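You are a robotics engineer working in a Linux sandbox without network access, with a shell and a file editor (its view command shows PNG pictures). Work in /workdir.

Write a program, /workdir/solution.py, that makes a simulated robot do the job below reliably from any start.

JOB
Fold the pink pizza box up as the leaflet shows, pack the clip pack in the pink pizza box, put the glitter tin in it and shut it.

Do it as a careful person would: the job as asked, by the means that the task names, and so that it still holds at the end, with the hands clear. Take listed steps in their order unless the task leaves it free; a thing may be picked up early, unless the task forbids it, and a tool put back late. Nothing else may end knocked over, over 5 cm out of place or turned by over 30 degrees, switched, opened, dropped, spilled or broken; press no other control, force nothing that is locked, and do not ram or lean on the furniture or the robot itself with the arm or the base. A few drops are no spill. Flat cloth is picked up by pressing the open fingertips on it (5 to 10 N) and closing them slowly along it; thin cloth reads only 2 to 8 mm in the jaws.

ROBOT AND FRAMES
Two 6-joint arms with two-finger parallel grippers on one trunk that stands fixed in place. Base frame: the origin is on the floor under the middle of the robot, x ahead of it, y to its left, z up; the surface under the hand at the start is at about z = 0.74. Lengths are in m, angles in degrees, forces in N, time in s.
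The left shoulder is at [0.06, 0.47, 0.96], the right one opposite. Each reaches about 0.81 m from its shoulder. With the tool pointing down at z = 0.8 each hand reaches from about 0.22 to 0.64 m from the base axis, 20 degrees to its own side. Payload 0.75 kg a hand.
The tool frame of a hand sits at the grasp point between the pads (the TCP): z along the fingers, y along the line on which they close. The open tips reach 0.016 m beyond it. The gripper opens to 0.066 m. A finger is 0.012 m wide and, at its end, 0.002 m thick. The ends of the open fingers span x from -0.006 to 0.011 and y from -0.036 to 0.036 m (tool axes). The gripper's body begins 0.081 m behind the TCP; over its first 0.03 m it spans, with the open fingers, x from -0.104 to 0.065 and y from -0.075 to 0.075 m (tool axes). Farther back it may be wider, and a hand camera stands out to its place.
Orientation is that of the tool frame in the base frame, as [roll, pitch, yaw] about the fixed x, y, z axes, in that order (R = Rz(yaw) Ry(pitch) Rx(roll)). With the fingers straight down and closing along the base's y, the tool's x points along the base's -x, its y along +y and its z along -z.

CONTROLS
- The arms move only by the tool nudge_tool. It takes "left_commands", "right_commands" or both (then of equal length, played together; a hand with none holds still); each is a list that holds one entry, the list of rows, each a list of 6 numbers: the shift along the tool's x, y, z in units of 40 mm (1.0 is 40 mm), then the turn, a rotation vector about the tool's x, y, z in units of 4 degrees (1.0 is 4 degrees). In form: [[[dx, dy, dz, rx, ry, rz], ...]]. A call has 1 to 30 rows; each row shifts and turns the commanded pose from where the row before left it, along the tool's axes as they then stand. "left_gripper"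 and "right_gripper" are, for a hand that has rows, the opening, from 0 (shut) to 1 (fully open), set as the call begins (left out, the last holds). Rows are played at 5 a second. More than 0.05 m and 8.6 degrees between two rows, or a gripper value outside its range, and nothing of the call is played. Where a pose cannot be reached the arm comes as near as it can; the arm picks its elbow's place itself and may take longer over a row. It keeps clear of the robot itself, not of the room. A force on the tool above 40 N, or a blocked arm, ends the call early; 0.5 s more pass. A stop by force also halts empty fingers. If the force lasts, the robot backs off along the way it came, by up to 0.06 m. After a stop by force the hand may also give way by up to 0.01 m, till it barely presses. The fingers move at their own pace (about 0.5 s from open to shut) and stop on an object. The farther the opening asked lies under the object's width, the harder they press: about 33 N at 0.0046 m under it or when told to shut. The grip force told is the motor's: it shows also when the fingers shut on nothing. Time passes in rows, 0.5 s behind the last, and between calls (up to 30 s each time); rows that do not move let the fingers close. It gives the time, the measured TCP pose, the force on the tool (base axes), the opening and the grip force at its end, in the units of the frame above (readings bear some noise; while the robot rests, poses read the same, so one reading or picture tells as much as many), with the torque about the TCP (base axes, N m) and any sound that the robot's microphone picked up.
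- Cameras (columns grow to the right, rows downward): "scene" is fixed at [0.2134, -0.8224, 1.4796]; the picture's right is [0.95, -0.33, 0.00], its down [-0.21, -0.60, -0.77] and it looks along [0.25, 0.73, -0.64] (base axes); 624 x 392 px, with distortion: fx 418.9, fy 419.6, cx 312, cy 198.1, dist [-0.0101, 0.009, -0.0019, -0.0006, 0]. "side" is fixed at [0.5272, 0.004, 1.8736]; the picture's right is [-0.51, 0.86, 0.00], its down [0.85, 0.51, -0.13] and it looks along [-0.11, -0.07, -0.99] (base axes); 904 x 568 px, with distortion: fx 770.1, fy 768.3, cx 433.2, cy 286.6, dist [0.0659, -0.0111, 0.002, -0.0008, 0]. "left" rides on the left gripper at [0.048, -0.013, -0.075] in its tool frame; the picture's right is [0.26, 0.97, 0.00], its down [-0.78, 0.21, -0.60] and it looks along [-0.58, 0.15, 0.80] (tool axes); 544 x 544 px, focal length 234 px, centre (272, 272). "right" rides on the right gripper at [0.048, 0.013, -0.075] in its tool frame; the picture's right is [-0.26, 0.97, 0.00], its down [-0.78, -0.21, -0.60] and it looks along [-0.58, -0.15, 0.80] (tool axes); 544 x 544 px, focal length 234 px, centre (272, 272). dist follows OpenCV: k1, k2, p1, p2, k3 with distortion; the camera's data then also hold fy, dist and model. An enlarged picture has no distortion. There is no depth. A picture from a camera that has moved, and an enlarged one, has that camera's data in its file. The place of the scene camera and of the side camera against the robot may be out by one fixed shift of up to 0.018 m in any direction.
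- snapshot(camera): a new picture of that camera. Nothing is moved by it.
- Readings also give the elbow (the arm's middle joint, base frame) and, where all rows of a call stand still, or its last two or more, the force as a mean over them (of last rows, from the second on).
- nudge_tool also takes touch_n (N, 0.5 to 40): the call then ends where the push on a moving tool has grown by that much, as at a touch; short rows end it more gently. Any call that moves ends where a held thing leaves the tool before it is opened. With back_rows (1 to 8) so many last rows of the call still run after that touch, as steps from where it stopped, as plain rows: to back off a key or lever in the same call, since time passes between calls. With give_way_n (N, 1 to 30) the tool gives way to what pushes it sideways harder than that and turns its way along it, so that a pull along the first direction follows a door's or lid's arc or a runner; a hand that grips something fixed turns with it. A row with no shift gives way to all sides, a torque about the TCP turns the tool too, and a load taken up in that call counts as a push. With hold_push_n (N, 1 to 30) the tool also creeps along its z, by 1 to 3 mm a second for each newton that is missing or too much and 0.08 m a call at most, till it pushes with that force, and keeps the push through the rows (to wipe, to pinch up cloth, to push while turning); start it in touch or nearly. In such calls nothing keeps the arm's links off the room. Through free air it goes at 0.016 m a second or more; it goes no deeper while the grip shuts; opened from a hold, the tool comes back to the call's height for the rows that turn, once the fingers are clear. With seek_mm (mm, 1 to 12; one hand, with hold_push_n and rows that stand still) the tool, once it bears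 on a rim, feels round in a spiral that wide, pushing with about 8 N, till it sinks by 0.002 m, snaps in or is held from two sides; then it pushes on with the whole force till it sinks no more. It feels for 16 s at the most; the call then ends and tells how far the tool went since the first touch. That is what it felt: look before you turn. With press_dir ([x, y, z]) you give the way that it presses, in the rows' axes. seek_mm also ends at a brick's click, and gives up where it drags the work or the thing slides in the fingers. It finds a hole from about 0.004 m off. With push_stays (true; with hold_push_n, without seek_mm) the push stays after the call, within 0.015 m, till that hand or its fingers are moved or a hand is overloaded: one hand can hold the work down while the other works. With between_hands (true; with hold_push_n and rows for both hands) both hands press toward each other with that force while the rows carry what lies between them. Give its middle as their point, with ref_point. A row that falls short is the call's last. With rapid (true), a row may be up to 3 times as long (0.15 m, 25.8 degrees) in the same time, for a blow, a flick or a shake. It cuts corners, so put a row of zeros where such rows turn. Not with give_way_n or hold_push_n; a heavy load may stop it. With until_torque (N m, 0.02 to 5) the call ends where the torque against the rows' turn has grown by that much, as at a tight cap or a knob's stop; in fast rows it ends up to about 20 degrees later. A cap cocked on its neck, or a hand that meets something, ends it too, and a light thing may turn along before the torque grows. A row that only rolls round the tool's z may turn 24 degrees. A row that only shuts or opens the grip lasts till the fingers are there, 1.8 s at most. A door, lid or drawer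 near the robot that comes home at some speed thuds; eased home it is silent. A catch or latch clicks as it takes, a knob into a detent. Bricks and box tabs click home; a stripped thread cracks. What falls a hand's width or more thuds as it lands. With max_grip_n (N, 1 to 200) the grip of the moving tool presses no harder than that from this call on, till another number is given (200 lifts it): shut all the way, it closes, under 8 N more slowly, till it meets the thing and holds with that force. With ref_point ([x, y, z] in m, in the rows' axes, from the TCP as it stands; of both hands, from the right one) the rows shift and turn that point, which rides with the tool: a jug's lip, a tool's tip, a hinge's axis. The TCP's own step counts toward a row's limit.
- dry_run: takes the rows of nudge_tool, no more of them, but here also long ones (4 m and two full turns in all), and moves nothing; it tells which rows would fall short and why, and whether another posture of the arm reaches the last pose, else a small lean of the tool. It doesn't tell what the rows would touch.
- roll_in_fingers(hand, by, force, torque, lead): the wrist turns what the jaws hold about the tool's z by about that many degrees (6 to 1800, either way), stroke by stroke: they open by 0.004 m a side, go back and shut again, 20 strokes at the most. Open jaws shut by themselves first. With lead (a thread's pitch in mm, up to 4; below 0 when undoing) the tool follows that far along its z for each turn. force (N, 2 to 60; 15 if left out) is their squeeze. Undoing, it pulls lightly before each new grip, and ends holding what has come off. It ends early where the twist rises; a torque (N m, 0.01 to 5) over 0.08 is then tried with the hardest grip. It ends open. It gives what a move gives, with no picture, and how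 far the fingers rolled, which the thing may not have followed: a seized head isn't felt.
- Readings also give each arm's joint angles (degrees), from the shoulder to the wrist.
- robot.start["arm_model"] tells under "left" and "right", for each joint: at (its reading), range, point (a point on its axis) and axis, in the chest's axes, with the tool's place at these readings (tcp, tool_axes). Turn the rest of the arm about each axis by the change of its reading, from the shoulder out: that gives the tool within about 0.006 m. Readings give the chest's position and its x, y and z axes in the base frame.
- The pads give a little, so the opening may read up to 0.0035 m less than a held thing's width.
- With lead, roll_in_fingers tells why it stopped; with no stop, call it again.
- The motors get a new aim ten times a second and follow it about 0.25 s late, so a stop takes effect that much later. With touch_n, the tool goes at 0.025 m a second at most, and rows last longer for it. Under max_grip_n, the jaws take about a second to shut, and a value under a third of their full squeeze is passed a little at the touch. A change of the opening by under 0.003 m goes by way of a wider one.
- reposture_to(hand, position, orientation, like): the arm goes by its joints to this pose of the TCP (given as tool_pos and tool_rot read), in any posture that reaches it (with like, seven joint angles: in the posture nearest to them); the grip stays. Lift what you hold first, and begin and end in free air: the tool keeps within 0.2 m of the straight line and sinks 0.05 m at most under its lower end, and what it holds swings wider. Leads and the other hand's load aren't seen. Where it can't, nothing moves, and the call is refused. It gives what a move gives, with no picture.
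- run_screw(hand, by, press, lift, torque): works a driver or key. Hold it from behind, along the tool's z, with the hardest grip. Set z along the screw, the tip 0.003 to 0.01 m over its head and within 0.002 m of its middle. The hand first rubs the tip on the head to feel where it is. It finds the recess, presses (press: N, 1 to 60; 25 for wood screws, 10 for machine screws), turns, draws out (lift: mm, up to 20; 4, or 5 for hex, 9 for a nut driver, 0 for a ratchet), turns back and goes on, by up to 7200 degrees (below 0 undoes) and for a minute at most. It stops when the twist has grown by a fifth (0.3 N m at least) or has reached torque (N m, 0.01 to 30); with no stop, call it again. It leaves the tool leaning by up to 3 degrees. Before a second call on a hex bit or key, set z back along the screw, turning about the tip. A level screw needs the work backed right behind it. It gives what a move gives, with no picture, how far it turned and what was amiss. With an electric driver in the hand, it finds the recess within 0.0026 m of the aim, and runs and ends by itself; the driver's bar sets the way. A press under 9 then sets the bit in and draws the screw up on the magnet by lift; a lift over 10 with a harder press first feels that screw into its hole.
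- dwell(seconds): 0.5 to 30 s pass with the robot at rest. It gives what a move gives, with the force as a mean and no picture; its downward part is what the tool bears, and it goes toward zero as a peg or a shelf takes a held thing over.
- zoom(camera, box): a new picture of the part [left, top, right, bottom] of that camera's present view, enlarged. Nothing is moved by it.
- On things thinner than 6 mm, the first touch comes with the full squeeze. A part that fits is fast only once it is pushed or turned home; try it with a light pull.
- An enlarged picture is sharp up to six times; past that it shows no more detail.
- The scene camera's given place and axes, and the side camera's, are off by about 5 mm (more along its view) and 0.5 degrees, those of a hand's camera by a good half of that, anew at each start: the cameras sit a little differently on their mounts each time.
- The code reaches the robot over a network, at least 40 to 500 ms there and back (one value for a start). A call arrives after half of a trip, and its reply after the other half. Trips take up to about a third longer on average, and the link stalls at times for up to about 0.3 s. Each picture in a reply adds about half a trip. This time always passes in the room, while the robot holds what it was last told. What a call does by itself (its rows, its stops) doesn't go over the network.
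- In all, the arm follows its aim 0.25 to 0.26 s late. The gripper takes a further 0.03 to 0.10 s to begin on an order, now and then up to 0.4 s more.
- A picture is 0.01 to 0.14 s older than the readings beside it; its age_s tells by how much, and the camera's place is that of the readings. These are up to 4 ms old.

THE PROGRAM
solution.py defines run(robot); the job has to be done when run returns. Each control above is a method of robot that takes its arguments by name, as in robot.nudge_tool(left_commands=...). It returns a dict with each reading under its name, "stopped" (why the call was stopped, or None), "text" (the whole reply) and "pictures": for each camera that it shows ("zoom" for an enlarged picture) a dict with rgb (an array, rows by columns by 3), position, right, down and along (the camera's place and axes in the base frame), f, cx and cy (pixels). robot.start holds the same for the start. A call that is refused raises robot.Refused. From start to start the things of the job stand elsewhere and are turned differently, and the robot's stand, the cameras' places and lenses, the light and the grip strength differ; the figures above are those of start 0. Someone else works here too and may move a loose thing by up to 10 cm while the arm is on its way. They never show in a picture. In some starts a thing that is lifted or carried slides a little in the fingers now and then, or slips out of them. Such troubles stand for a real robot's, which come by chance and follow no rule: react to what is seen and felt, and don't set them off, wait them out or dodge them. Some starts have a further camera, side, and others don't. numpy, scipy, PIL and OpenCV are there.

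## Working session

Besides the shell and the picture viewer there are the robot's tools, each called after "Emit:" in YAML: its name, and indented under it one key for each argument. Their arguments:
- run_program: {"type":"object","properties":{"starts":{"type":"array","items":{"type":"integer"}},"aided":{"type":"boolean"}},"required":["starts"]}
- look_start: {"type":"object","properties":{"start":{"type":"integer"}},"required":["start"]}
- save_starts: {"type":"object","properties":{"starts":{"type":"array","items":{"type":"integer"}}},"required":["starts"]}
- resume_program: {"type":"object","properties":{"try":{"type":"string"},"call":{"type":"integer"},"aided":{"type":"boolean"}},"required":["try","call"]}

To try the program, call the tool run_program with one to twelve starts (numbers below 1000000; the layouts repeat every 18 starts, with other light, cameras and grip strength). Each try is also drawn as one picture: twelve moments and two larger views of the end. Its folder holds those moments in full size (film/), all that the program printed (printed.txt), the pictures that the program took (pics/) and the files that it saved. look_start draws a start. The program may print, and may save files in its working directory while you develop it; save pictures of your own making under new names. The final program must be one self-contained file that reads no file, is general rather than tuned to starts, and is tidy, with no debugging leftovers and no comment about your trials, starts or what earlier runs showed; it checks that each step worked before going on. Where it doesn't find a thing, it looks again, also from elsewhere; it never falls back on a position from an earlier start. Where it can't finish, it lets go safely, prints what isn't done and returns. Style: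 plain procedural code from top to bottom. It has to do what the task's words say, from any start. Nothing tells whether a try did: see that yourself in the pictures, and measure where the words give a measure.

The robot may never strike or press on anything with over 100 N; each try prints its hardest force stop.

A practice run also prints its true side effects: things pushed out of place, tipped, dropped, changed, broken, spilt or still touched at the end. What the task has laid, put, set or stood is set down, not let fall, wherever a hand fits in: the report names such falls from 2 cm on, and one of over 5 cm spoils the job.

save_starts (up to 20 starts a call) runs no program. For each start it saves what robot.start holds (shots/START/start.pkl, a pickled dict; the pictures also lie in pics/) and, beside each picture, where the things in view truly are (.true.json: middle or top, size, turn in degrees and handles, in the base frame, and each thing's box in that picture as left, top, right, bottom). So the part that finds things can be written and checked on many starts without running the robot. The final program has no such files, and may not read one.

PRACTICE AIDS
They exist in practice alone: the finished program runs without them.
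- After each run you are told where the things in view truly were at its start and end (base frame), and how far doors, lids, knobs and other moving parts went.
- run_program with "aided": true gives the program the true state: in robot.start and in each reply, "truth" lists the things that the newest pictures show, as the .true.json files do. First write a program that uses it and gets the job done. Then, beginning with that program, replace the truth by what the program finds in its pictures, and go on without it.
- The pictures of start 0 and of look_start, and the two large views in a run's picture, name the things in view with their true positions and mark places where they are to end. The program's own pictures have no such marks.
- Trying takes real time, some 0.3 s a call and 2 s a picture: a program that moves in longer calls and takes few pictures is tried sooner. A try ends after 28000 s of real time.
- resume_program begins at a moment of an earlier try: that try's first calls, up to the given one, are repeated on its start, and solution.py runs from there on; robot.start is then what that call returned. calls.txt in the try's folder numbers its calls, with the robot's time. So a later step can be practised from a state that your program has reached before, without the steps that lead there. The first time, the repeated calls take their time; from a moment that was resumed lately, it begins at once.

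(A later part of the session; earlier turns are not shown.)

Emit:
run_program:
  starts: [200,201,203,204,205,206,208,211,213,214,216,217]
  aided: true

```text
start 200: the program crashed; ended at 31 s after 26 calls; force stops 0; side effects: none; picture: runs/040_start200/film.png
truly, at the start (base frame, m): pink pizza box middle [0.368, -0.097, 0.741], turned 177.0 degrees; clip pack middle [0.38, 0.23, 0.754], turned -146.0 degrees; pink pizza box inside top [0.368, -0.099, 0.743], turned 177.0 degrees; glitter tin middle [0.318, 0.338, 0.754], turned -160.0 degrees; pink pizza box right side middle [0.242, -0.091, 0.741], turned to 0.0 degrees (shut 90.0, open 0.0); pink pizza box front wall middle [0.374, 0.034, 0.741], turned to -0.0 degrees (shut 90.0, open 0.0); pink pizza box back wall middle [0.362, -0.228, 0.741], turned to -0.0 degrees (shut 90.0, open 0.0); goods tray middle [0.353, 0.278, 0.745], turned -150.0 degrees; pink pizza box left side middle [0.494, -0.103, 0.741], turned to 0.0 degrees (shut 90.0, open 0.0); pink pizza box wall top middle [0.375, 0.062, 0.741], turned to -0.0 degrees (shut 90.0, open 0.0); pink pizza box right front ear middle [0.248, 0.041, 0.741], turned to -0.0 degrees (shut 90.0, open 0.0); pink pizza box right back ear middle [0.236, -0.222, 0.741], turned to 0.0 degrees (shut 90.0, open 0.0); pink pizza box inner wall middle [0.377, 0.089, 0.741], turned to 0.0 degrees (shut 90.0, open 0.0); pink pizza box left front ear middle [0.5, 0.029, 0.741], turned to -0.0 degrees (shut 90.0, open 0.0); pink pizza box left back ear middle [0.488, -0.234, 0.741], turned to 0.0 degrees (shut 90.0, open 0.0); box leaflet middle [0.668, -0.049, 0.873], turned -95.0 degrees
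truly, at the end (base frame, m): pink pizza box middle [0.368, -0.097, 0.741], turned 177.0 degrees; clip pack middle [0.38, 0.23, 0.754], turned -146.0 degrees; pink pizza box inside top [0.368, -0.099, 0.743], turned 177.0 degrees; glitter tin middle [0.318, 0.338, 0.754], turned -160.0 degrees; pink pizza box back wall middle [0.362, -0.228, 0.741], turned to -0.0 degrees (shut 90.0, open 0.0); pink pizza box inner wall middle [0.377, 0.089, 0.741], turned to 0.0 degrees (shut 90.0, open 0.0); pink pizza box wall top middle [0.375, 0.062, 0.741], turned to -0.0 degrees (shut 90.0, open 0.0); pink pizza box lid middle [0.356, -0.354, 0.741], turned to 0.0 degrees (shut 90.0, open 0.0); pink pizza box left back ear middle [0.488, -0.234, 0.741], turned to 0.0 degrees (shut 90.0, open 0.0); goods tray middle [0.353, 0.278, 0.745], turned -150.0 degrees; pink pizza box front wall middle [0.374, 0.034, 0.741], turned to -0.0 degrees (shut 90.0, open 0.0); pink pizza box right back ear middle [0.236, -0.222, 0.741], turned to 0.0 degrees (shut 90.0, open 0.0); pink pizza box left lid wing middle [0.472, -0.363, 0.741], turned to 0.0 degrees (shut 90.0, open 0.0); pink pizza box right lid wing middle [0.239, -0.352, 0.741], turned to 0.0 degrees (shut 90.0, open 0.0); pink pizza box right front ear middle [0.248, 0.041, 0.741], turned to -0.0 degrees (shut 90.0, open 0.0); pink pizza box left front ear middle [0.5, 0.029, 0.741], turned to -0.0 degrees (shut 90.0, open 0.0)
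truly, parts that move: pink pizza box right side turns from 90 (shut) to 0 (open) degrees: 0 at the start, 0 to 0 on the way, 0 at the end; pink pizza box front wall turns from 90 (shut) to 0 (open) degrees: -0 at the start, -0 to -0 on the way, -0 at the end; pink pizza box back wall turns from 90 (shut) to 0 (open) degrees: -0 at the start, -0 to -0 on the way, -0 at the end; pink pizza box left side turns from 90 (shut) to 0 (open) degrees: 0 at the start, 0 to 0 on the way, 0 at the end; pink pizza box wall top turns from 90 (shut) to 0 (open) degrees: -0 at the start, -0 to -0 on the way, -0 at the end; pink pizza box right front ear turns from 90 (shut) to 0 (open) degrees: -0 at the start, -0 to -0 on the way, -0 at the end; pink pizza box right back ear turns from 90 (shut) to 0 (open) degrees: 0 at the start, 0 to 0 on the way, 0 at the end; pink pizza box inner wall turns from 90 (shut) to 0 (open) degrees: 0 at the start, 0 to 0 on the way, 0 at the end
Traceback (most recent call last):
  File "solution.py", line 1467, in run
    step(attempt)
    ~~~~^^^^^^^^^
  File "solution.py", line 1547, in _s
    f(attempt); pickle.dump((f.__name__,WORLD['robot'].n,ARM,BOX,{k:v for k,v in WORLD.items() if k!='robot'}),open('cp_%s.pkl'%f.__name__,'wb')); log('CP',f.__name__,WORLD['robot'].n,'t%.0f'%DBG['reply'].get('time',0))
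    ~^^^^^^^^^
  File "solution.py", line 1308, in find_blank
    BOX['pose'] = search(shots)
                  ~~~~~~^^^^^^^
  File "solution.py", line 598, in search
    _, score, _, (i, j) = cv2.minMaxLoc(cv2.matchTemplate(votes, turned, cv2.TM_CCORR))
                                        ~~~~~~~~~~~~~~~~~^^^^^^^^^^^^^^^^^^^^^^^^^^^^^
cv2.error: OpenCV(4.12.0) /io/opencv/modules/imgproc/src/templmatch.cpp:1168: error: (-215:Assertion failed) (depth == CV_8U || depth == CV_32F) && type == _templ.type() && _img.dims() <= 2 in function 'matchTemplate'

start 201: the program crashed; ended at 41 s after 26 calls; force stops 0; side effects: none; picture: runs/040_start201/film.png
truly, at the start (base frame, m): pink pizza box middle [0.468, -0.133, 0.741], turned 177.0 degrees; clip pack middle [0.53, 0.217, 0.754], turned 76.0 degrees; pink pizza box inside top [0.468, -0.135, 0.743], turned 177.0 degrees; glitter tin middle [0.649, 0.178, 0.754], turned 62.0 degrees; pink pizza box right side middle [0.342, -0.126, 0.741], turned to 0.0 degrees (shut 90.0, open 0.0); pink pizza box right back ear middle [0.335, -0.256, 0.741], turned to 0.0 degrees (shut 90.0, open 0.0); pink pizza box right front ear middle [0.35, 0.006, 0.741], turned to -0.0 degrees (shut 90.0, open 0.0); pink pizza box back wall middle [0.46, -0.264, 0.741], turned to -0.0 degrees (shut 90.0, open 0.0); pink pizza box front wall middle [0.475, -0.002, 0.741], turned to -0.0 degrees (shut 90.0, open 0.0); pink pizza box right lid wing middle [0.337, -0.387, 0.741], turned to 0.0 degrees (shut 90.0, open 0.0); pink pizza box wall top middle [0.477, 0.026, 0.741], turned to -0.0 degrees (shut 90.0, open 0.0); pink pizza box inner wall middle [0.479, 0.053, 0.741], turned to 0.0 degrees (shut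 90.0, open 0.0); pink pizza box lid middle [0.453, -0.39, 0.741], turned to 0.0 degrees (shut 90.0, open 0.0); pink pizza box left side middle [0.594, -0.14, 0.741], turned to 0.0 degrees (shut 90.0, open 0.0); pink pizza box left back ear middle [0.586, -0.271, 0.741], turned to 0.0 degrees (shut 90.0, open 0.0)
truly, at the end (base frame, m): pink pizza box middle [0.468, -0.133, 0.741], turned 177.0 degrees; clip pack middle [0.53, 0.217, 0.754], turned 76.0 degrees; pink pizza box inside top [0.468, -0.135, 0.743], turned 177.0 degrees; glitter tin middle [0.649, 0.178, 0.754], turned 62.0 degrees; pink pizza box right back ear middle [0.335, -0.256, 0.741], turned to 0.0 degrees (shut 90.0, open 0.0); pink pizza box back wall middle [0.46, -0.264, 0.741], turned to -0.0 degrees (shut 90.0, open 0.0); pink pizza box right side middle [0.342, -0.126, 0.741], turned to 0.0 degrees (shut 90.0, open 0.0); pink pizza box right lid wing middle [0.337, -0.387, 0.741], turned to 0.0 degrees (shut 90.0, open 0.0); pink pizza box inner wall middle [0.479, 0.053, 0.741], turned to 0.0 degrees (shut 90.0, open 0.0); pink pizza box right front ear middle [0.35, 0.006, 0.741], turned to -0.0 degrees (shut 90.0, open 0.0); pink pizza box lid middle [0.453, -0.39, 0.741], turned to 0.0 degrees (shut 90.0, open 0.0); pink pizza box wall top middle [0.477, 0.026, 0.741], turned to -0.0 degrees (shut 90.0, open 0.0); pink pizza box front wall middle [0.475, -0.002, 0.741], turned to -0.0 degrees (shut 90.0, open 0.0); goods tray middle [0.582, 0.2, 0.745], turned 72.0 degrees; pink pizza box left back ear middle [0.586, -0.271, 0.741], turned to 0.0 degrees (shut 90.0, open 0.0); pink pizza box left side middle [0.594, -0.14, 0.741], turned to 0.0 degrees (shut 90.0, open 0.0)
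truly, parts that move: pink pizza box right side turns from 90 (shut) to 0 (open) degrees: 0 at the start, 0 to 0 on the way, 0 at the end; pink pizza box right back ear turns from 90 (shut) to 0 (open) degrees: 0 at the start, 0 to 0 on the way, 0 at the end; pink pizza box right front ear turns from 90 (shut) to 0 (open) degrees: -0 at the start, -0 to -0 on the way, -0 at the end; pink pizza box back wall turns from 90 (shut) to 0 (open) degrees: -0 at the start, -0 to -0 on the way, -0 at the end; pink pizza box front wall turns from 90 (shut) to 0 (open) degrees: -0 at the start, -0 to -0 on the way, -0 at the end; pink pizza box right lid wing turns from 90 (shut) to 0 (open) degrees: 0 at the start, 0 to 0 on the way, 0 at the end; pink pizza box wall top turns from 90 (shut) to 0 (open) degrees: -0 at the start, -0 to -0 on the way, -0 at the end; pink pizza box inner wall turns from 90 (shut) to 0 (open) degrees: 0 at the start, 0 to 0 on the way, 0 at the end
Traceback (most recent call last):
  File "solution.py", line 1467, in run
    step(attempt)
    ~~~~^^^^^^^^^
  File "solution.py", line 1547, in _s
    f(attempt); pickle.dump((f.__name__,WORLD['robot'].n,ARM,BOX,{k:v for k,v in WORLD.items() if k!='robot'}),open('cp_%s.pkl'%f.__name__,'wb')); log('CP',f.__name__,WORLD['robot'].n,'t%.0f'%DBG['reply'].get('time',0))
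    ~^^^^^^^^^
  File "solution.py", line 1308, in find_blank
    BOX['pose'] = search(shots)
                  ~~~~~~^^^^^^^
  File "solution.py", line 598, in search
    _, score, _, (i, j) = cv2.minMaxLoc(cv2.matchTemplate(votes, turned, cv2.TM_CCORR))
                                        ~~~~~~~~~~~~~~~~~^^^^^^^^^^^^^^^^^^^^^^^^^^^^^
cv2.error: OpenCV(4.12.0) /io/opencv/modules/imgproc/src/templmatch.cpp:1168: error: (-215:Assertion failed) (depth == CV_8U || depth == CV_32F) && type == _templ.type() && _img.dims() <= 2 in function 'matchTemplate'

start 203: the program crashed; ended at 39 s after 26 calls; force stops 0; side effects: none; picture: runs/040_start203/film.png
truly, at the start (base frame, m): pink pizza box middle [0.357, -0.104, 0.741], turned -175.0 degrees; clip pack middle [0.447, 0.214, 0.754], turned 115.0 degrees; pink pizza box inside top [0.357, -0.106, 0.743], turned -175.0 degrees; glitter tin middle [0.564, 0.258, 0.754], turned 101.0 degrees; pink pizza box right side middle [0.231, -0.116, 0.741], turned to 0.0 degrees (shut 90.0, open 0.0); pink pizza box back wall middle [0.369, -0.235, 0.741], turned to -0.0 degrees (shut 90.0, open 0.0); pink pizza box front wall middle [0.345, 0.026, 0.741], turned to -0.0 degrees (shut 90.0, open 0.0); pink pizza box left side middle [0.482, -0.093, 0.741], turned to 0.0 degrees (shut 90.0, open 0.0); pink pizza box right back ear middle [0.244, -0.246, 0.741], turned to 0.0 degrees (shut 90.0, open 0.0); pink pizza box wall top middle [0.342, 0.054, 0.741], turned to -0.0 degrees (shut 90.0, open 0.0); pink pizza box right front ear middle [0.219, 0.016, 0.741], turned to -0.0 degrees (shut 90.0, open 0.0); pink pizza box inner wall middle [0.339, 0.081, 0.741], turned to 0.0 degrees (shut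 90.0, open 0.0); pink pizza box left back ear middle [0.495, -0.223, 0.741], turned to 0.0 degrees (shut 90.0, open 0.0); pink pizza box left front ear middle [0.47, 0.039, 0.741], turned to -0.0 degrees (shut 90.0, open 0.0); pink pizza box lid middle [0.381, -0.361, 0.741], turned to 0.0 degrees (shut 90.0, open 0.0); pink pizza box right lid wing middle [0.265, -0.375, 0.741], turned to 0.0 degrees (shut 90.0, open 0.0)
truly, at the end (base frame, m): pink pizza box middle [0.357, -0.104, 0.741], turned -175.0 degrees; clip pack middle [0.447, 0.214, 0.754], turned 115.0 degrees; pink pizza box inside top [0.357, -0.106, 0.743], turned -175.0 degrees; glitter tin middle [0.564, 0.258, 0.754], turned 101.0 degrees; pink pizza box back wall middle [0.369, -0.235, 0.741], turned to -0.0 degrees (shut 90.0, open 0.0); pink pizza box inner wall middle [0.339, 0.081, 0.741], turned to 0.0 degrees (shut 90.0, open 0.0); pink pizza box wall top middle [0.342, 0.054, 0.741], turned to -0.0 degrees (shut 90.0, open 0.0); pink pizza box lid middle [0.381, -0.361, 0.741], turned to 0.0 degrees (shut 90.0, open 0.0); pink pizza box left back ear middle [0.495, -0.223, 0.741], turned to 0.0 degrees (shut 90.0, open 0.0); pink pizza box right back ear middle [0.244, -0.246, 0.741], turned to 0.0 degrees (shut 90.0, open 0.0); pink pizza box front wall middle [0.345, 0.026, 0.741], turned to -0.0 degrees (shut 90.0, open 0.0); goods tray middle [0.498, 0.234, 0.745], turned 111.0 degrees; pink pizza box left front ear middle [0.47, 0.039, 0.741], turned to -0.0 degrees (shut 90.0, open 0.0); pink pizza box left lid wing middle [0.497, -0.353, 0.741], turned to 0.0 degrees (shut 90.0, open 0.0); pink pizza box right lid wing middle [0.265, -0.375, 0.741], turned to 0.0 degrees (shut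 90.0, open 0.0); pink pizza box left side middle [0.482, -0.093, 0.741], turned to 0.0 degrees (shut 90.0, open 0.0)
truly, parts that move: pink pizza box right side turns from 90 (shut) to 0 (open) degrees: 0 at the start, 0 to 0 on the way, 0 at the end; pink pizza box back wall turns from 90 (shut) to 0 (open) degrees: -0 at the start, -0 to -0 on the way, -0 at the end; pink pizza box front wall turns from 90 (shut) to 0 (open) degrees: -0 at the start, -0 to -0 on the way, -0 at the end; pink pizza box left side turns from 90 (shut) to 0 (open) degrees: 0 at the start, 0 to 0 on the way, 0 at the end; pink pizza box right back ear turns from 90 (shut) to 0 (open) degrees: 0 at the start, 0 to 0 on the way, 0 at the end; pink pizza box wall top turns from 90 (shut) to 0 (open) degrees: -0 at the start, -0 to -0 on the way, -0 at the end; pink pizza box right front ear turns from 90 (shut) to 0 (open) degrees: -0 at the start, -0 to -0 on the way, -0 at the end; pink pizza box inner wall turns from 90 (shut) to 0 (open) degrees: 0 at the start, 0 to 0 on the way, 0 at the end
Traceback (most recent call last):
  File "solution.py", line 1467, in run
    step(attempt)
    ~~~~^^^^^^^^^
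  File "solution.py", line 1547, in _s
    f(attempt); pickle.dump((f.__name__,WORLD['robot'].n,ARM,BOX,{k:v for k,v in WORLD.items() if k!='robot'}),open('cp_%s.pkl'%f.__name__,'wb')); log('CP',f.__name__,WORLD['robot'].n,'t%.0f'%DBG['reply'].get('time',0))
    ~^^^^^^^^^
  File "solution.py", line 1308, in find_blank
    BOX['pose'] = search(shots)
                  ~~~~~~^^^^^^^
  File "solution.py", line 598, in search
    _, score, _, (i, j) = cv2.minMaxLoc(cv2.matchTemplate(votes, turned, cv2.TM_CCORR))
                                        ~~~~~~~~~~~~~~~~~^^^^^^^^^^^^^^^^^^^^^^^^^^^^^
cv2.error: OpenCV(4.12.0) /io/opencv/modules/imgproc/src/templmatch.cpp:1168: error: (-215:Assertion failed) (depth == CV_8U || depth == CV_32F) && type == _templ.type() && _img.dims() <= 2 in function 'matchTemplate'

start 204: the program crashed; ended at 35 s after 26 calls; force stops 0; side effects: none; picture: runs/040_start204/film.png
truly, at the start (base frame, m): pink pizza box middle [0.311, -0.076, 0.741], turned -157.0 degrees; clip pack middle [0.344, 0.34, 0.754], turned 58.0 degrees; pink pizza box inside top [0.311, -0.077, 0.743], turned -157.0 degrees; glitter tin middle [0.445, 0.266, 0.754], turned 44.0 degrees; goods tray middle [0.388, 0.308, 0.745], turned 54.0 degrees; pink pizza box left side middle [0.427, -0.026, 0.741], turned to 0.0 degrees (shut 90.0, open 0.0); pink pizza box front wall middle [0.259, 0.045, 0.741], turned to -0.0 degrees (shut 90.0, open 0.0); pink pizza box left front ear middle [0.374, 0.096, 0.741], turned to -0.0 degrees (shut 90.0, open 0.0); pink pizza box wall top middle [0.248, 0.071, 0.741], turned to -0.0 degrees (shut 90.0, open 0.0); pink pizza box inner wall middle [0.237, 0.096, 0.741], turned to 0.0 degrees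 (shut 90.0, open 0.0); pink pizza box back wall middle [0.363, -0.196, 0.741], turned to -0.0 degrees (shut 90.0, open 0.0); pink pizza box left back ear middle [0.478, -0.146, 0.741], turned to 0.0 degrees (shut 90.0, open 0.0); pink pizza box right side middle [0.195, -0.125, 0.741], turned to 0.0 degrees (shut 90.0, open 0.0); pink pizza box right back ear middle [0.247, -0.245, 0.741], turned to 0.0 degrees (shut 90.0, open 0.0); box leaflet middle [0.649, -0.142, 0.873], turned -84.0 degrees; pink pizza box lid middle [0.412, -0.312, 0.741], turned to 0.0 degrees (shut 90.0, open 0.0)
truly, at the end (base frame, m): pink pizza box middle [0.311, -0.076, 0.741], turned -157.0 degrees; clip pack middle [0.344, 0.34, 0.754], turned 58.0 degrees; pink pizza box inside top [0.311, -0.077, 0.743], turned -157.0 degrees; glitter tin middle [0.445, 0.266, 0.754], turned 44.0 degrees; pink pizza box back wall middle [0.363, -0.196, 0.741], turned to -0.0 degrees (shut 90.0, open 0.0); pink pizza box left front ear middle [0.374, 0.096, 0.741], turned to -0.0 degrees (shut 90.0, open 0.0); pink pizza box lid middle [0.412, -0.312, 0.741], turned to 0.0 degrees (shut 90.0, open 0.0); pink pizza box right back ear middle [0.247, -0.245, 0.741], turned to 0.0 degrees (shut 90.0, open 0.0); pink pizza box right lid wing middle [0.307, -0.361, 0.741], turned to 0.0 degrees (shut 90.0, open 0.0); goods tray middle [0.388, 0.308, 0.745], turned 54.0 degrees; pink pizza box left back ear middle [0.478, -0.146, 0.741], turned to 0.0 degrees (shut 90.0, open 0.0); pink pizza box left lid wing middle [0.521, -0.269, 0.741], turned to 0.0 degrees (shut 90.0, open 0.0); pink pizza box inner wall middle [0.237, 0.096, 0.741], turned to 0.0 degrees (shut 90.0, open 0.0); pink pizza box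 wall top middle [0.248, 0.071, 0.741], turned to -0.0 degrees (shut 90.0, open 0.0); pink pizza box front wall middle [0.259, 0.045, 0.741], turned to -0.0 degrees (shut 90.0, open 0.0); pink pizza box left side middle [0.427, -0.026, 0.741], turned to 0.0 degrees (shut 90.0, open 0.0)
truly, parts that move: pink pizza box left side turns from 90 (shut) to 0 (open) degrees: 0 at the start, 0 to 0 on the way, 0 at the end; pink pizza box front wall turns from 90 (shut) to 0 (open) degrees: -0 at the start, -0 to -0 on the way, -0 at the end; pink pizza box left front ear turns from 90 (shut) to 0 (open) degrees: -0 at the start, -0 to -0 on the way, -0 at the end; pink pizza box wall top turns from 90 (shut) to 0 (open) degrees: -0 at the start, -0 to -0 on the way, -0 at the end; pink pizza box inner wall turns from 90 (shut) to 0 (open) degrees: 0 at the start, 0 to 0 on the way, 0 at the end; pink pizza box back wall turns from 90 (shut) to 0 (open) degrees: -0 at the start, -0 to -0 on the way, -0 at the end; pink pizza box left back ear turns from 90 (shut) to 0 (open) degrees: 0 at the start, 0 to 0 on the way, 0 at the end; pink pizza box right side turns from 90 (shut) to 0 (open) degrees: 0 at the start, 0 to 0 on the way, 0 at the end
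Traceback (most recent call last):
  File "solution.py", line 1467, in run
    step(attempt)
    ~~~~^^^^^^^^^
  File "solution.py", line 1547, in _s
    f(attempt); pickle.dump((f.__name__,WORLD['robot'].n,ARM,BOX,{k:v for k,v in WORLD.items() if k!='robot'}),open('cp_%s.pkl'%f.__name__,'wb')); log('CP',f.__name__,WORLD['robot'].n,'t%.0f'%DBG['reply'].get('time',0))
    ~^^^^^^^^^
  File "solution.py", line 1308, in find_blank
    BOX['pose'] = search(shots)
                  ~~~~~~^^^^^^^
  File "solution.py", line 598, in search
    _, score, _, (i, j) = cv2.minMaxLoc(cv2.matchTemplate(votes, turned, cv2.TM_CCORR))
                                        ~~~~~~~~~~~~~~~~~^^^^^^^^^^^^^^^^^^^^^^^^^^^^^
cv2.error: OpenCV(4.12.0) /io/opencv/modules/imgproc/src/templmatch.cpp:1168: error: (-215:Assertion failed) (depth == CV_8U || depth == CV_32F) && type == _templ.type() && _img.dims() <= 2 in function 'matchTemplate'

start 205: the program crashed; ended at 37 s after 26 calls; force stops 0; side effects: none; picture: runs/040_start205/film.png
truly, at the start (base frame, m): pink pizza box middle [0.302, -0.176, 0.741], turned -171.0 degrees; clip pack middle [0.33, 0.13, 0.754], turned -154.0 degrees; pink pizza box inside top [0.302, -0.178, 0.743], turned -171.0 degrees; glitter tin middle [0.283, 0.245, 0.754], turned -168.0 degrees; pink pizza box left back ear middle [0.446, -0.286, 0.741], turned to 0.0 degrees (shut 90.0, open 0.0); pink pizza box left side middle [0.426, -0.157, 0.741], turned to 0.0 degrees (shut 90.0, open 0.0); pink pizza box back wall middle [0.322, -0.306, 0.741], turned to -0.0 degrees (shut 90.0, open 0.0); goods tray middle [0.309, 0.181, 0.745], turned -158.0 degrees; pink pizza box inner wall middle [0.273, 0.008, 0.741], turned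 to 0.0 degrees (shut 90.0, open 0.0); pink pizza box wall top middle [0.277, -0.019, 0.741], turned to -0.0 degrees (shut 90.0, open 0.0); pink pizza box left lid wing middle [0.456, -0.416, 0.741], turned to 0.0 degrees (shut 90.0, open 0.0); pink pizza box left front ear middle [0.406, -0.026, 0.741], turned to -0.0 degrees (shut 90.0, open 0.0); pink pizza box lid middle [0.341, -0.431, 0.741], turned to 0.0 degrees (shut 90.0, open 0.0); pink pizza box front wall middle [0.282, -0.046, 0.741], turned to -0.0 degrees (shut 90.0, open 0.0); pink pizza box right back ear middle [0.197, -0.325, 0.741], turned to 0.0 degrees (shut 90.0, open 0.0); pink pizza box right side middle [0.177, -0.195, 0.741], turned to 0.0 degrees (shut 90.0, open 0.0)
truly, at the end (base frame, m): pink pizza box middle [0.302, -0.176, 0.741], turned -171.0 degrees; clip pack middle [0.33, 0.13, 0.754], turned -154.0 degrees; pink pizza box inside top [0.302, -0.178, 0.743], turned -171.0 degrees; glitter tin middle [0.283, 0.245, 0.754], turned -168.0 degrees; goods tray middle [0.309, 0.181, 0.745], turned -158.0 degrees; pink pizza box back wall middle [0.322, -0.306, 0.741], turned to -0.0 degrees (shut 90.0, open 0.0); pink pizza box left back ear middle [0.446, -0.286, 0.741], turned to 0.0 degrees (shut 90.0, open 0.0); pink pizza box left side middle [0.426, -0.157, 0.741], turned to 0.0 degrees (shut 90.0, open 0.0); pink pizza box inner wall middle [0.273, 0.008, 0.741], turned to 0.0 degrees (shut 90.0, open 0.0); pink pizza box left front ear middle [0.406, -0.026, 0.741], turned to -0.0 degrees (shut 90.0, open 0.0); pink pizza box lid middle [0.341, -0.431, 0.741], turned to 0.0 degrees (shut 90.0, open 0.0); pink pizza box left lid wing middle [0.456, -0.416, 0.741], turned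 to 0.0 degrees (shut 90.0, open 0.0); pink pizza box right back ear middle [0.197, -0.325, 0.741], turned to 0.0 degrees (shut 90.0, open 0.0); pink pizza box right side middle [0.177, -0.195, 0.741], turned to 0.0 degrees (shut 90.0, open 0.0); pink pizza box wall top middle [0.277, -0.019, 0.741], turned to -0.0 degrees (shut 90.0, open 0.0); pink pizza box front wall middle [0.282, -0.046, 0.741], turned to -0.0 degrees (shut 90.0, open 0.0)
truly, parts that move: pink pizza box left back ear turns from 90 (shut) to 0 (open) degrees: 0 at the start, 0 to 0 on the way, 0 at the end; pink pizza box left side turns from 90 (shut) to 0 (open) degrees: 0 at the start, 0 to 0 on the way, 0 at the end; pink pizza box back wall turns from 90 (shut) to 0 (open) degrees: -0 at the start, -0 to -0 on the way, -0 at the end; pink pizza box inner wall turns from 90 (shut) to 0 (open) degrees: 0 at the start, 0 to 0 on the way, 0 at the end; pink pizza box wall top turns from 90 (shut) to 0 (open) degrees: -0 at the start, -0 to -0 on the way, -0 at the end; pink pizza box left lid wing turns from 90 (shut) to 0 (open) degrees: 0 at the start, 0 to 0 on the way, 0 at the end; pink pizza box left front ear turns from 90 (shut) to 0 (open) degrees: -0 at the start, -0 to -0 on the way, -0 at the end; pink pizza box lid turns from 90 (shut) to 0 (open) degrees: 0 at the start, 0 to 0 on the way, 0 at the end
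Traceback (most recent call last):
  File "solution.py", line 1467, in run
    step(attempt)
    ~~~~^^^^^^^^^
  File "solution.py", line 1547, in _s
    f(attempt); pickle.dump((f.__name__,WORLD['robot'].n,ARM,BOX,{k:v for k,v in WORLD.items() if k!='robot'}),open('cp_%s.pkl'%f.__name__,'wb')); log('CP',f.__name__,WORLD['robot'].n,'t%.0f'%DBG['reply'].get('time',0))
    ~^^^^^^^^^
  File "solution.py", line 1308, in find_blank
    BOX['pose'] = search(shots)
                  ~~~~~~^^^^^^^
  File "solution.py", line 598, in search
    _, score, _, (i, j) = cv2.minMaxLoc(cv2.matchTemplate(votes, turned, cv2.TM_CCORR))
                                        ~~~~~~~~~~~~~~~~~^^^^^^^^^^^^^^^^^^^^^^^^^^^^^
cv2.error: OpenCV(4.12.0) /io/opencv/modules/imgproc/src/templmatch.cpp:1168: error: (-215:Assertion failed) (depth == CV_8U || depth == CV_32F) && type == _templ.type() && _img.dims() <= 2 in function 'matchTemplate'

start 206: the program crashed; ended at 36 s after 26 calls; force stops 0; side effects: none; picture: runs/040_start206/film.png
truly, at the start (base frame, m): pink pizza box middle [0.28, -0.071, 0.741], turned -169.0 degrees; clip pack middle [0.404, 0.321, 0.754], turned -70.0 degrees; pink pizza box inside top [0.281, -0.073, 0.743], turned -169.0 degrees; glitter tin middle [0.284, 0.286, 0.754], turned -84.0 degrees; pink pizza box left side middle [0.404, -0.047, 0.741], turned to 0.0 degrees (shut 90.0, open 0.0); pink pizza box back wall middle [0.305, -0.2, 0.741], turned to -0.0 degrees (shut 90.0, open 0.0); pink pizza box left back ear middle [0.429, -0.175, 0.741], turned to 0.0 degrees (shut 90.0, open 0.0); pink pizza box front wall middle [0.255, 0.058, 0.741], turned to -0.0 degrees (shut 90.0, open 0.0); pink pizza box left front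 ear middle [0.379, 0.083, 0.741], turned to -0.0 degrees (shut 90.0, open 0.0); pink pizza box right side middle [0.156, -0.095, 0.741], turned to 0.0 degrees (shut 90.0, open 0.0); pink pizza box wall top middle [0.25, 0.085, 0.741], turned to -0.0 degrees (shut 90.0, open 0.0); pink pizza box right back ear middle [0.181, -0.223, 0.741], turned to 0.0 degrees (shut 90.0, open 0.0); pink pizza box inner wall middle [0.245, 0.112, 0.741], turned to 0.0 degrees (shut 90.0, open 0.0); box leaflet middle [0.638, -0.066, 0.873], turned -80.0 degrees; goods tray middle [0.351, 0.306, 0.745], turned -74.0 degrees; pink pizza box lid middle [0.329, -0.324, 0.741], turned to 0.0 degrees (shut 90.0, open 0.0)
truly, at the end (base frame, m): pink pizza box middle [0.28, -0.071, 0.741], turned -169.0 degrees; clip pack middle [0.404, 0.321, 0.754], turned -70.0 degrees; pink pizza box inside top [0.281, -0.073, 0.743], turned -169.0 degrees; glitter tin middle [0.284, 0.286, 0.754], turned -84.0 degrees; pink pizza box left front ear middle [0.379, 0.083, 0.741], turned to -0.0 degrees (shut 90.0, open 0.0); pink pizza box back wall middle [0.305, -0.2, 0.741], turned to -0.0 degrees (shut 90.0, open 0.0); pink pizza box left back ear middle [0.429, -0.175, 0.741], turned to 0.0 degrees (shut 90.0, open 0.0); pink pizza box left lid wing middle [0.444, -0.305, 0.741], turned to 0.0 degrees (shut 90.0, open 0.0); pink pizza box lid middle [0.329, -0.324, 0.741], turned to 0.0 degrees (shut 90.0, open 0.0); pink pizza box inner wall middle [0.245, 0.112, 0.741], turned to 0.0 degrees (shut 90.0, open 0.0); pink pizza box wall top middle [0.25, 0.085, 0.741], turned to -0.0 degrees (shut 90.0, open 0.0); goods tray middle [0.351, 0.306, 0.745], turned -74.0 degrees; pink pizza box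 front wall middle [0.255, 0.058, 0.741], turned to -0.0 degrees (shut 90.0, open 0.0); pink pizza box right lid wing middle [0.216, -0.349, 0.741], turned to 0.0 degrees (shut 90.0, open 0.0); pink pizza box right back ear middle [0.181, -0.223, 0.741], turned to 0.0 degrees (shut 90.0, open 0.0); pink pizza box lid flap middle [0.352, -0.443, 0.741], turned to 0.0 degrees (shut 90.0, open 0.0)
truly, parts that move: pink pizza box left side turns from 90 (shut) to 0 (open) degrees: 0 at the start, 0 to 0 on the way, 0 at the end; pink pizza box back wall turns from 90 (shut) to 0 (open) degrees: -0 at the start, -0 to -0 on the way, -0 at the end; pink pizza box left back ear turns from 90 (shut) to 0 (open) degrees: 0 at the start, 0 to 0 on the way, 0 at the end; pink pizza box front wall turns from 90 (shut) to 0 (open) degrees: -0 at the start, -0 to -0 on the way, -0 at the end; pink pizza box left front ear turns from 90 (shut) to 0 (open) degrees: -0 at the start, -0 to -0 on the way, -0 at the end; pink pizza box right side turns from 90 (shut) to 0 (open) degrees: 0 at the start, 0 to 0 on the way, 0 at the end; pink pizza box wall top turns from 90 (shut) to 0 (open) degrees: -0 at the start, -0 to -0 on the way, -0 at the end; pink pizza box right back ear turns from 90 (shut) to 0 (open) degrees: 0 at the start, 0 to 0 on the way, 0 at the end
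Traceback (most recent call last):
  File "solution.py", line 1467, in run
    step(attempt)
    ~~~~^^^^^^^^^
  File "solution.py", line 1547, in _s
    f(attempt); pickle.dump((f.__name__,WORLD['robot'].n,ARM,BOX,{k:v for k,v in WORLD.items() if k!='robot'}),open('cp_%s.pkl'%f.__name__,'wb')); log('CP',f.__name__,WORLD['robot'].n,'t%.0f'%DBG['reply'].get('time',0))
    ~^^^^^^^^^
  File "solution.py", line 1308, in find_blank
    BOX['pose'] = search(shots)
                  ~~~~~~^^^^^^^
  File "solution.py", line 598, in search
    _, score, _, (i, j) = cv2.minMaxLoc(cv2.matchTemplate(votes, turned, cv2.TM_CCORR))
                                        ~~~~~~~~~~~~~~~~~^^^^^^^^^^^^^^^^^^^^^^^^^^^^^
cv2.error: OpenCV(4.12.0) /io/opencv/modules/imgproc/src/templmatch.cpp:1168: error: (-215:Assertion failed) (depth == CV_8U || depth == CV_32F) && type == _templ.type() && _img.dims() <= 2 in function 'matchTemplate'

start 208: the program crashed; ended at 37 s after 26 calls; force stops 0; side effects: none; picture: runs/040_start208/film.png
truly, at the start (base frame, m): pink pizza box middle [0.344, -0.058, 0.741], turned -166.0 degrees; clip pack middle [0.417, 0.264, 0.754], turned -103.0 degrees; pink pizza box inside top [0.344, -0.06, 0.743], turned -166.0 degrees; glitter tin middle [0.297, 0.3, 0.754], turned -117.0 degrees; goods tray middle [0.364, 0.28, 0.745], turned -107.0 degrees; pink pizza box back wall middle [0.377, -0.185, 0.741], turned to -0.0 degrees (shut 90.0, open 0.0); pink pizza box right side middle [0.222, -0.09, 0.741], turned to 0.0 degrees (shut 90.0, open 0.0); pink pizza box left side middle [0.466, -0.027, 0.741], turned to 0.0 degrees (shut 90.0, open 0.0); pink pizza box front wall middle [0.311, 0.069, 0.741], turned to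 -0.0 degrees (shut 90.0, open 0.0); pink pizza box wall top middle [0.304, 0.096, 0.741], turned to -0.0 degrees (shut 90.0, open 0.0); pink pizza box right back ear middle [0.254, -0.216, 0.741], turned to 0.0 degrees (shut 90.0, open 0.0); pink pizza box left back ear middle [0.498, -0.153, 0.741], turned to 0.0 degrees (shut 90.0, open 0.0); pink pizza box right front ear middle [0.189, 0.039, 0.741], turned to -0.0 degrees (shut 90.0, open 0.0); pink pizza box left front ear middle [0.433, 0.102, 0.741], turned to -0.0 degrees (shut 90.0, open 0.0); pink pizza box inner wall middle [0.297, 0.123, 0.741], turned to 0.0 degrees (shut 90.0, open 0.0); pink pizza box lid middle [0.408, -0.307, 0.741], turned to 0.0 degrees (shut 90.0, open 0.0)
truly, at the end (base frame, m): pink pizza box middle [0.344, -0.058, 0.741], turned -166.0 degrees; clip pack middle [0.417, 0.264, 0.754], turned -103.0 degrees; pink pizza box inside top [0.344, -0.06, 0.743], turned -166.0 degrees; glitter tin middle [0.297, 0.3, 0.754], turned -117.0 degrees; pink pizza box back wall middle [0.377, -0.185, 0.741], turned to -0.0 degrees (shut 90.0, open 0.0); pink pizza box lid middle [0.408, -0.307, 0.741], turned to 0.0 degrees (shut 90.0, open 0.0); pink pizza box left front ear middle [0.433, 0.102, 0.741], turned to -0.0 degrees (shut 90.0, open 0.0); pink pizza box inner wall middle [0.297, 0.123, 0.741], turned to 0.0 degrees (shut 90.0, open 0.0); pink pizza box wall top middle [0.304, 0.096, 0.741], turned to -0.0 degrees (shut 90.0, open 0.0); pink pizza box front wall middle [0.311, 0.069, 0.741], turned to -0.0 degrees (shut 90.0, open 0.0); goods tray middle [0.364, 0.28, 0.745], turned -107.0 degrees; pink pizza box right lid wing middle [0.296, -0.34, 0.741], turned to 0.0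 degrees (shut 90.0, open 0.0); pink pizza box right back ear middle [0.254, -0.216, 0.741], turned to 0.0 degrees (shut 90.0, open 0.0); pink pizza box left lid wing middle [0.522, -0.281, 0.741], turned to 0.0 degrees (shut 90.0, open 0.0); pink pizza box left back ear middle [0.498, -0.153, 0.741], turned to 0.0 degrees (shut 90.0, open 0.0); pink pizza box lid flap middle [0.438, -0.425, 0.741], turned to 0.0 degrees (shut 90.0, open 0.0)
truly, parts that move: pink pizza box back wall turns from 90 (shut) to 0 (open) degrees: -0 at the start, -0 to -0 on the way, -0 at the end; pink pizza box right side turns from 90 (shut) to 0 (open) degrees: 0 at the start, 0 to 0 on the way, 0 at the end; pink pizza box left side turns from 90 (shut) to 0 (open) degrees: 0 at the start, 0 to 0 on the way, 0 at the end; pink pizza box front wall turns from 90 (shut) to 0 (open) degrees: -0 at the start, -0 to -0 on the way, -0 at the end; pink pizza box wall top turns from 90 (shut) to 0 (open) degrees: -0 at the start, -0 to -0 on the way, -0 at the end; pink pizza box right back ear turns from 90 (shut) to 0 (open) degrees: 0 at the start, 0 to 0 on the way, 0 at the end; pink pizza box left back ear turns from 90 (shut) to 0 (open) degrees: 0 at the start, 0 to 0 on the way, 0 at the end; pink pizza box right front ear turns from 90 (shut) to 0 (open) degrees: -0 at the start, -0 to -0 on the way, -0 at the end
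Traceback (most recent call last):
  File "solution.py", line 1467, in run
    step(attempt)
    ~~~~^^^^^^^^^
  File "solution.py", line 1547, in _s
    f(attempt); pickle.dump((f.__name__,WORLD['robot'].n,ARM,BOX,{k:v for k,v in WORLD.items() if k!='robot'}),open('cp_%s.pkl'%f.__name__,'wb')); log('CP',f.__name__,WORLD['robot'].n,'t%.0f'%DBG['reply'].get('time',0))
    ~^^^^^^^^^
  File "solution.py", line 1308, in find_blank
    BOX['pose'] = search(shots)
                  ~~~~~~^^^^^^^
  File "solution.py", line 598, in search
    _, score, _, (i, j) = cv2.minMaxLoc(cv2.matchTemplate(votes, turned, cv2.TM_CCORR))
                                        ~~~~~~~~~~~~~~~~~^^^^^^^^^^^^^^^^^^^^^^^^^^^^^
cv2.error: OpenCV(4.12.0) /io/opencv/modules/imgproc/src/templmatch.cpp:1168: error: (-215:Assertion failed) (depth == CV_8U || depth == CV_32F) && type == _templ.type() && _img.dims() <= 2 in function 'matchTemplate'

start 211: the program crashed; ended at 36 s after 26 calls; force stops 0; side effects: none; picture: runs/040_start211/film.png
truly, at the start (base frame, m): pink pizza box middle [0.315, -0.177, 0.741], turned -169.0 degrees; clip pack middle [0.421, 0.137, 0.754], turned -143.0 degrees; pink pizza box inside top [0.315, -0.178, 0.743], turned -169.0 degrees; glitter tin middle [0.352, 0.241, 0.754], turned -157.0 degrees; goods tray middle [0.391, 0.182, 0.745], turned -147.0 degrees; pink pizza box front wall middle [0.289, -0.048, 0.741], turned to -0.0 degrees (shut 90.0, open 0.0); pink pizza box wall top middle [0.284, -0.021, 0.741], turned to -0.0 degrees (shut 90.0, open 0.0); pink pizza box left side middle [0.438, -0.152, 0.741], turned to 0.0 degrees (shut 90.0, open 0.0); pink pizza box left front ear middle [0.412, -0.022, 0.741],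 turned to -0.0 degrees (shut 90.0, open 0.0); pink pizza box inner wall middle [0.278, 0.006, 0.741], turned to 0.0 degrees (shut 90.0, open 0.0); pink pizza box right side middle [0.191, -0.201, 0.741], turned to 0.0 degrees (shut 90.0, open 0.0); pink pizza box back wall middle [0.341, -0.305, 0.741], turned to -0.0 degrees (shut 90.0, open 0.0); pink pizza box left back ear middle [0.464, -0.28, 0.741], turned to 0.0 degrees (shut 90.0, open 0.0); pink pizza box right back ear middle [0.217, -0.33, 0.741], turned to 0.0 degrees (shut 90.0, open 0.0); pink pizza box lid middle [0.365, -0.429, 0.741], turned to 0.0 degrees (shut 90.0, open 0.0); pink pizza box left lid wing middle [0.48, -0.409, 0.741], turned to 0.0 degrees (shut 90.0, open 0.0)
truly, at the end (base frame, m): pink pizza box middle [0.315, -0.177, 0.741], turned -169.0 degrees; clip pack middle [0.421, 0.137, 0.754], turned -143.0 degrees; pink pizza box inside top [0.315, -0.178, 0.743], turned -169.0 degrees; glitter tin middle [0.352, 0.241, 0.754], turned -157.0 degrees; goods tray middle [0.391, 0.182, 0.745], turned -147.0 degrees; pink pizza box back wall middle [0.341, -0.305, 0.741], turned to -0.0 degrees (shut 90.0, open 0.0); pink pizza box left back ear middle [0.464, -0.28, 0.741], turned to 0.0 degrees (shut 90.0, open 0.0); pink pizza box left side middle [0.438, -0.152, 0.741], turned to 0.0 degrees (shut 90.0, open 0.0); pink pizza box right back ear middle [0.217, -0.33, 0.741], turned to 0.0 degrees (shut 90.0, open 0.0); pink pizza box inner wall middle [0.278, 0.006, 0.741], turned to 0.0 degrees (shut 90.0, open 0.0); pink pizza box right side middle [0.191, -0.201, 0.741], turned to 0.0 degrees (shut 90.0, open 0.0); pink pizza box left front ear middle [0.412, -0.022, 0.741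], turned to -0.0 degrees (shut 90.0, open 0.0); pink pizza box lid middle [0.365, -0.429, 0.741], turned to 0.0 degrees (shut 90.0, open 0.0); pink pizza box left lid wing middle [0.48, -0.409, 0.741], turned to 0.0 degrees (shut 90.0, open 0.0); pink pizza box wall top middle [0.284, -0.021, 0.741], turned to -0.0 degrees (shut 90.0, open 0.0); pink pizza box front wall middle [0.289, -0.048, 0.741], turned to -0.0 degrees (shut 90.0, open 0.0)
truly, parts that move: pink pizza box front wall turns from 90 (shut) to 0 (open) degrees: -0 at the start, -0 to -0 on the way, -0 at the end; pink pizza box wall top turns from 90 (shut) to 0 (open) degrees: -0 at the start, -0 to -0 on the way, -0 at the end; pink pizza box left side turns from 90 (shut) to 0 (open) degrees: 0 at the start, 0 to 0 on the way, 0 at the end; pink pizza box left front ear turns from 90 (shut) to 0 (open) degrees: -0 at the start, -0 to -0 on the way, -0 at the end; pink pizza box inner wall turns from 90 (shut) to 0 (open) degrees: 0 at the start, 0 to 0 on the way, 0 at the end; pink pizza box right side turns from 90 (shut) to 0 (open) degrees: 0 at the start, 0 to 0 on the way, 0 at the end; pink pizza box back wall turns from 90 (shut) to 0 (open) degrees: -0 at the start, -0 to -0 on the way, -0 at the end; pink pizza box left back ear turns from 90 (shut) to 0 (open) degrees: 0 at the start, 0 to 0 on the way, 0 at the end
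Traceback (most recent call last):
  File "solution.py", line 1467, in run
    step(attempt)
    ~~~~^^^^^^^^^
  File "solution.py", line 1547, in _s
    f(attempt); pickle.dump((f.__name__,WORLD['robot'].n,ARM,BOX,{k:v for k,v in WORLD.items() if k!='robot'}),open('cp_%s.pkl'%f.__name__,'wb')); log('CP',f.__name__,WORLD['robot'].n,'t%.0f'%DBG['reply'].get('time',0))
    ~^^^^^^^^^
  File "solution.py", line 1308, in find_blank
    BOX['pose'] = search(shots)
                  ~~~~~~^^^^^^^
  File "solution.py", line 598, in search
    _, score, _, (i, j) = cv2.minMaxLoc(cv2.matchTemplate(votes, turned, cv2.TM_CCORR))
                                        ~~~~~~~~~~~~~~~~~^^^^^^^^^^^^^^^^^^^^^^^^^^^^^
cv2.error: OpenCV(4.12.0) /io/opencv/modules/imgproc/src/templmatch.cpp:1168: error: (-215:Assertion failed) (depth == CV_8U || depth == CV_32F) && type == _templ.type() && _img.dims() <= 2 in function 'matchTemplate'

start 213: the program crashed; ended at 36 s after 26 calls; force stops 0; side effects: none; picture: runs/040_start213/film.png
truly, at the start (base frame, m): pink pizza box middle [0.416, -0.099, 0.741], turned 167.0 degrees; clip pack middle [0.368, 0.289, 0.754], turned 97.0 degrees; pink pizza box inside top [0.416, -0.1, 0.743], turned 167.0 degrees; glitter tin middle [0.493, 0.296, 0.754], turned 83.0 degrees; pink pizza box right side middle [0.293, -0.07, 0.741], turned to 0.0 degrees (shut 90.0, open 0.0); pink pizza box right front ear middle [0.323, 0.059, 0.741], turned to -0.0 degrees (shut 90.0, open 0.0); pink pizza box front wall middle [0.446, 0.029, 0.741], turned to -0.0 degrees (shut 90.0, open 0.0); pink pizza box right back ear middle [0.264, -0.198, 0.741], turned to 0.0 degrees (shut 90.0, open 0.0); pink pizza box back wall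 middle [0.387, -0.227, 0.741], turned to -0.0 degrees (shut 90.0, open 0.0); pink pizza box wall top middle [0.452, 0.056, 0.741], turned to -0.0 degrees (shut 90.0, open 0.0); goods tray middle [0.423, 0.292, 0.745], turned 93.0 degrees; pink pizza box inner wall middle [0.458, 0.083, 0.741], turned to 0.0 degrees (shut 90.0, open 0.0); pink pizza box left side middle [0.539, -0.127, 0.741], turned to 0.0 degrees (shut 90.0, open 0.0); pink pizza box left front ear middle [0.569, 0.002, 0.741], turned to -0.0 degrees (shut 90.0, open 0.0); pink pizza box left back ear middle [0.51, -0.254, 0.741], turned to 0.0 degrees (shut 90.0, open 0.0); pink pizza box right lid wing middle [0.244, -0.327, 0.741], turned to 0.0 degrees (shut 90.0, open 0.0)
truly, at the end (base frame, m): pink pizza box middle [0.416, -0.099, 0.741], turned 167.0 degrees; clip pack middle [0.368, 0.289, 0.754], turned 97.0 degrees; pink pizza box inside top [0.416, -0.1, 0.743], turned 167.0 degrees; glitter tin middle [0.493, 0.296, 0.754], turned 83.0 degrees; pink pizza box back wall middle [0.387, -0.227, 0.741], turned to -0.0 degrees (shut 90.0, open 0.0); pink pizza box inner wall middle [0.458, 0.083, 0.741], turned to 0.0 degrees (shut 90.0, open 0.0); pink pizza box right front ear middle [0.323, 0.059, 0.741], turned to -0.0 degrees (shut 90.0, open 0.0); pink pizza box lid middle [0.359, -0.349, 0.741], turned to 0.0 degrees (shut 90.0, open 0.0); pink pizza box right back ear middle [0.264, -0.198, 0.741], turned to 0.0 degrees (shut 90.0, open 0.0); pink pizza box wall top middle [0.452, 0.056, 0.741], turned to -0.0 degrees (shut 90.0, open 0.0); pink pizza box left back ear middle [0.51, -0.254, 0.741], turned to 0.0 degrees (shut 90.0, open 0.0); goods tray middle [0.423, 0.292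, 0.745], turned 93.0 degrees; pink pizza box front wall middle [0.446, 0.029, 0.741], turned to -0.0 degrees (shut 90.0, open 0.0); pink pizza box right lid wing middle [0.244, -0.327, 0.741], turned to 0.0 degrees (shut 90.0, open 0.0); pink pizza box left lid wing middle [0.471, -0.379, 0.741], turned to 0.0 degrees (shut 90.0, open 0.0); pink pizza box right side middle [0.293, -0.07, 0.741], turned to 0.0 degrees (shut 90.0, open 0.0)
truly, parts that move: pink pizza box right side turns from 90 (shut) to 0 (open) degrees: 0 at the start, 0 to 0 on the way, 0 at the end; pink pizza box right front ear turns from 90 (shut) to 0 (open) degrees: -0 at the start, -0 to -0 on the way, -0 at the end; pink pizza box front wall turns from 90 (shut) to 0 (open) degrees: -0 at the start, -0 to -0 on the way, -0 at the end; pink pizza box right back ear turns from 90 (shut) to 0 (open) degrees: 0 at the start, 0 to 0 on the way, 0 at the end; pink pizza box back wall turns from 90 (shut) to 0 (open) degrees: -0 at the start, -0 to -0 on the way, -0 at the end; pink pizza box wall top turns from 90 (shut) to 0 (open) degrees: -0 at the start, -0 to -0 on the way, -0 at the end; pink pizza box inner wall turns from 90 (shut) to 0 (open) degrees: 0 at the start, 0 to 0 on the way, 0 at the end; pink pizza box left side turns from 90 (shut) to 0 (open) degrees: 0 at the start, 0 to 0 on the way, 0 at the end
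Traceback (most recent call last):
  File "solution.py", line 1467, in run
    step(attempt)
    ~~~~^^^^^^^^^
  File "solution.py", line 1547, in _s
    f(attempt); pickle.dump((f.__name__,WORLD['robot'].n,ARM,BOX,{k:v for k,v in WORLD.items() if k!='robot'}),open('cp_%s.pkl'%f.__name__,'wb')); log('CP',f.__name__,WORLD['robot'].n,'t%.0f'%DBG['reply'].get('time',0))
    ~^^^^^^^^^
  File "solution.py", line 1308, in find_blank
    BOX['pose'] = search(shots)
                  ~~~~~~^^^^^^^
  File "solution.py", line 598, in search
    _, score, _, (i, j) = cv2.minMaxLoc(cv2.matchTemplate(votes, turned, cv2.TM_CCORR))
                                        ~~~~~~~~~~~~~~~~~^^^^^^^^^^^^^^^^^^^^^^^^^^^^^
cv2.error: OpenCV(4.12.0) /io/opencv/modules/imgproc/src/templmatch.cpp:1168: error: (-215:Assertion failed) (depth == CV_8U || depth == CV_32F) && type == _templ.type() && _img.dims() <= 2 in function 'matchTemplate'

start 214: the program crashed; ended at 34 s after 26 calls; force stops 0; side effects: none; picture: runs/040_start214/film.png
truly, at the start (base frame, m): pink pizza box middle [0.259, -0.037, 0.741], turned 179.0 degrees; clip pack middle [0.476, 0.237, 0.754], turned -119.0 degrees; pink pizza box inside top [0.259, -0.039, 0.743], turned 179.0 degrees; glitter tin middle [0.372, 0.306, 0.754], turned -133.0 degrees; pink pizza box left side middle [0.385, -0.04, 0.741], turned to 0.0 degrees (shut 90.0, open 0.0); pink pizza box left back ear middle [0.383, -0.17, 0.741], turned to 0.0 degrees (shut 90.0, open 0.0); goods tray middle [0.43, 0.267, 0.745], turned -123.0 degrees; pink pizza box left front ear middle [0.387, 0.093, 0.741], turned to -0.0 degrees (shut 90.0, open 0.0); pink pizza box back wall middle [0.257, -0.169, 0.741], turned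 to -0.0 degrees (shut 90.0, open 0.0); pink pizza box front wall middle [0.261, 0.094, 0.741], turned to -0.0 degrees (shut 90.0, open 0.0); pink pizza box wall top middle [0.262, 0.122, 0.741], turned to -0.0 degrees (shut 90.0, open 0.0); pink pizza box inner wall middle [0.262, 0.149, 0.741], turned to 0.0 degrees (shut 90.0, open 0.0); pink pizza box left lid wing middle [0.371, -0.3, 0.741], turned to 0.0 degrees (shut 90.0, open 0.0); pink pizza box lid middle [0.255, -0.295, 0.741], turned to 0.0 degrees (shut 90.0, open 0.0); box leaflet middle [0.695, -0.137, 0.873], turned -84.0 degrees
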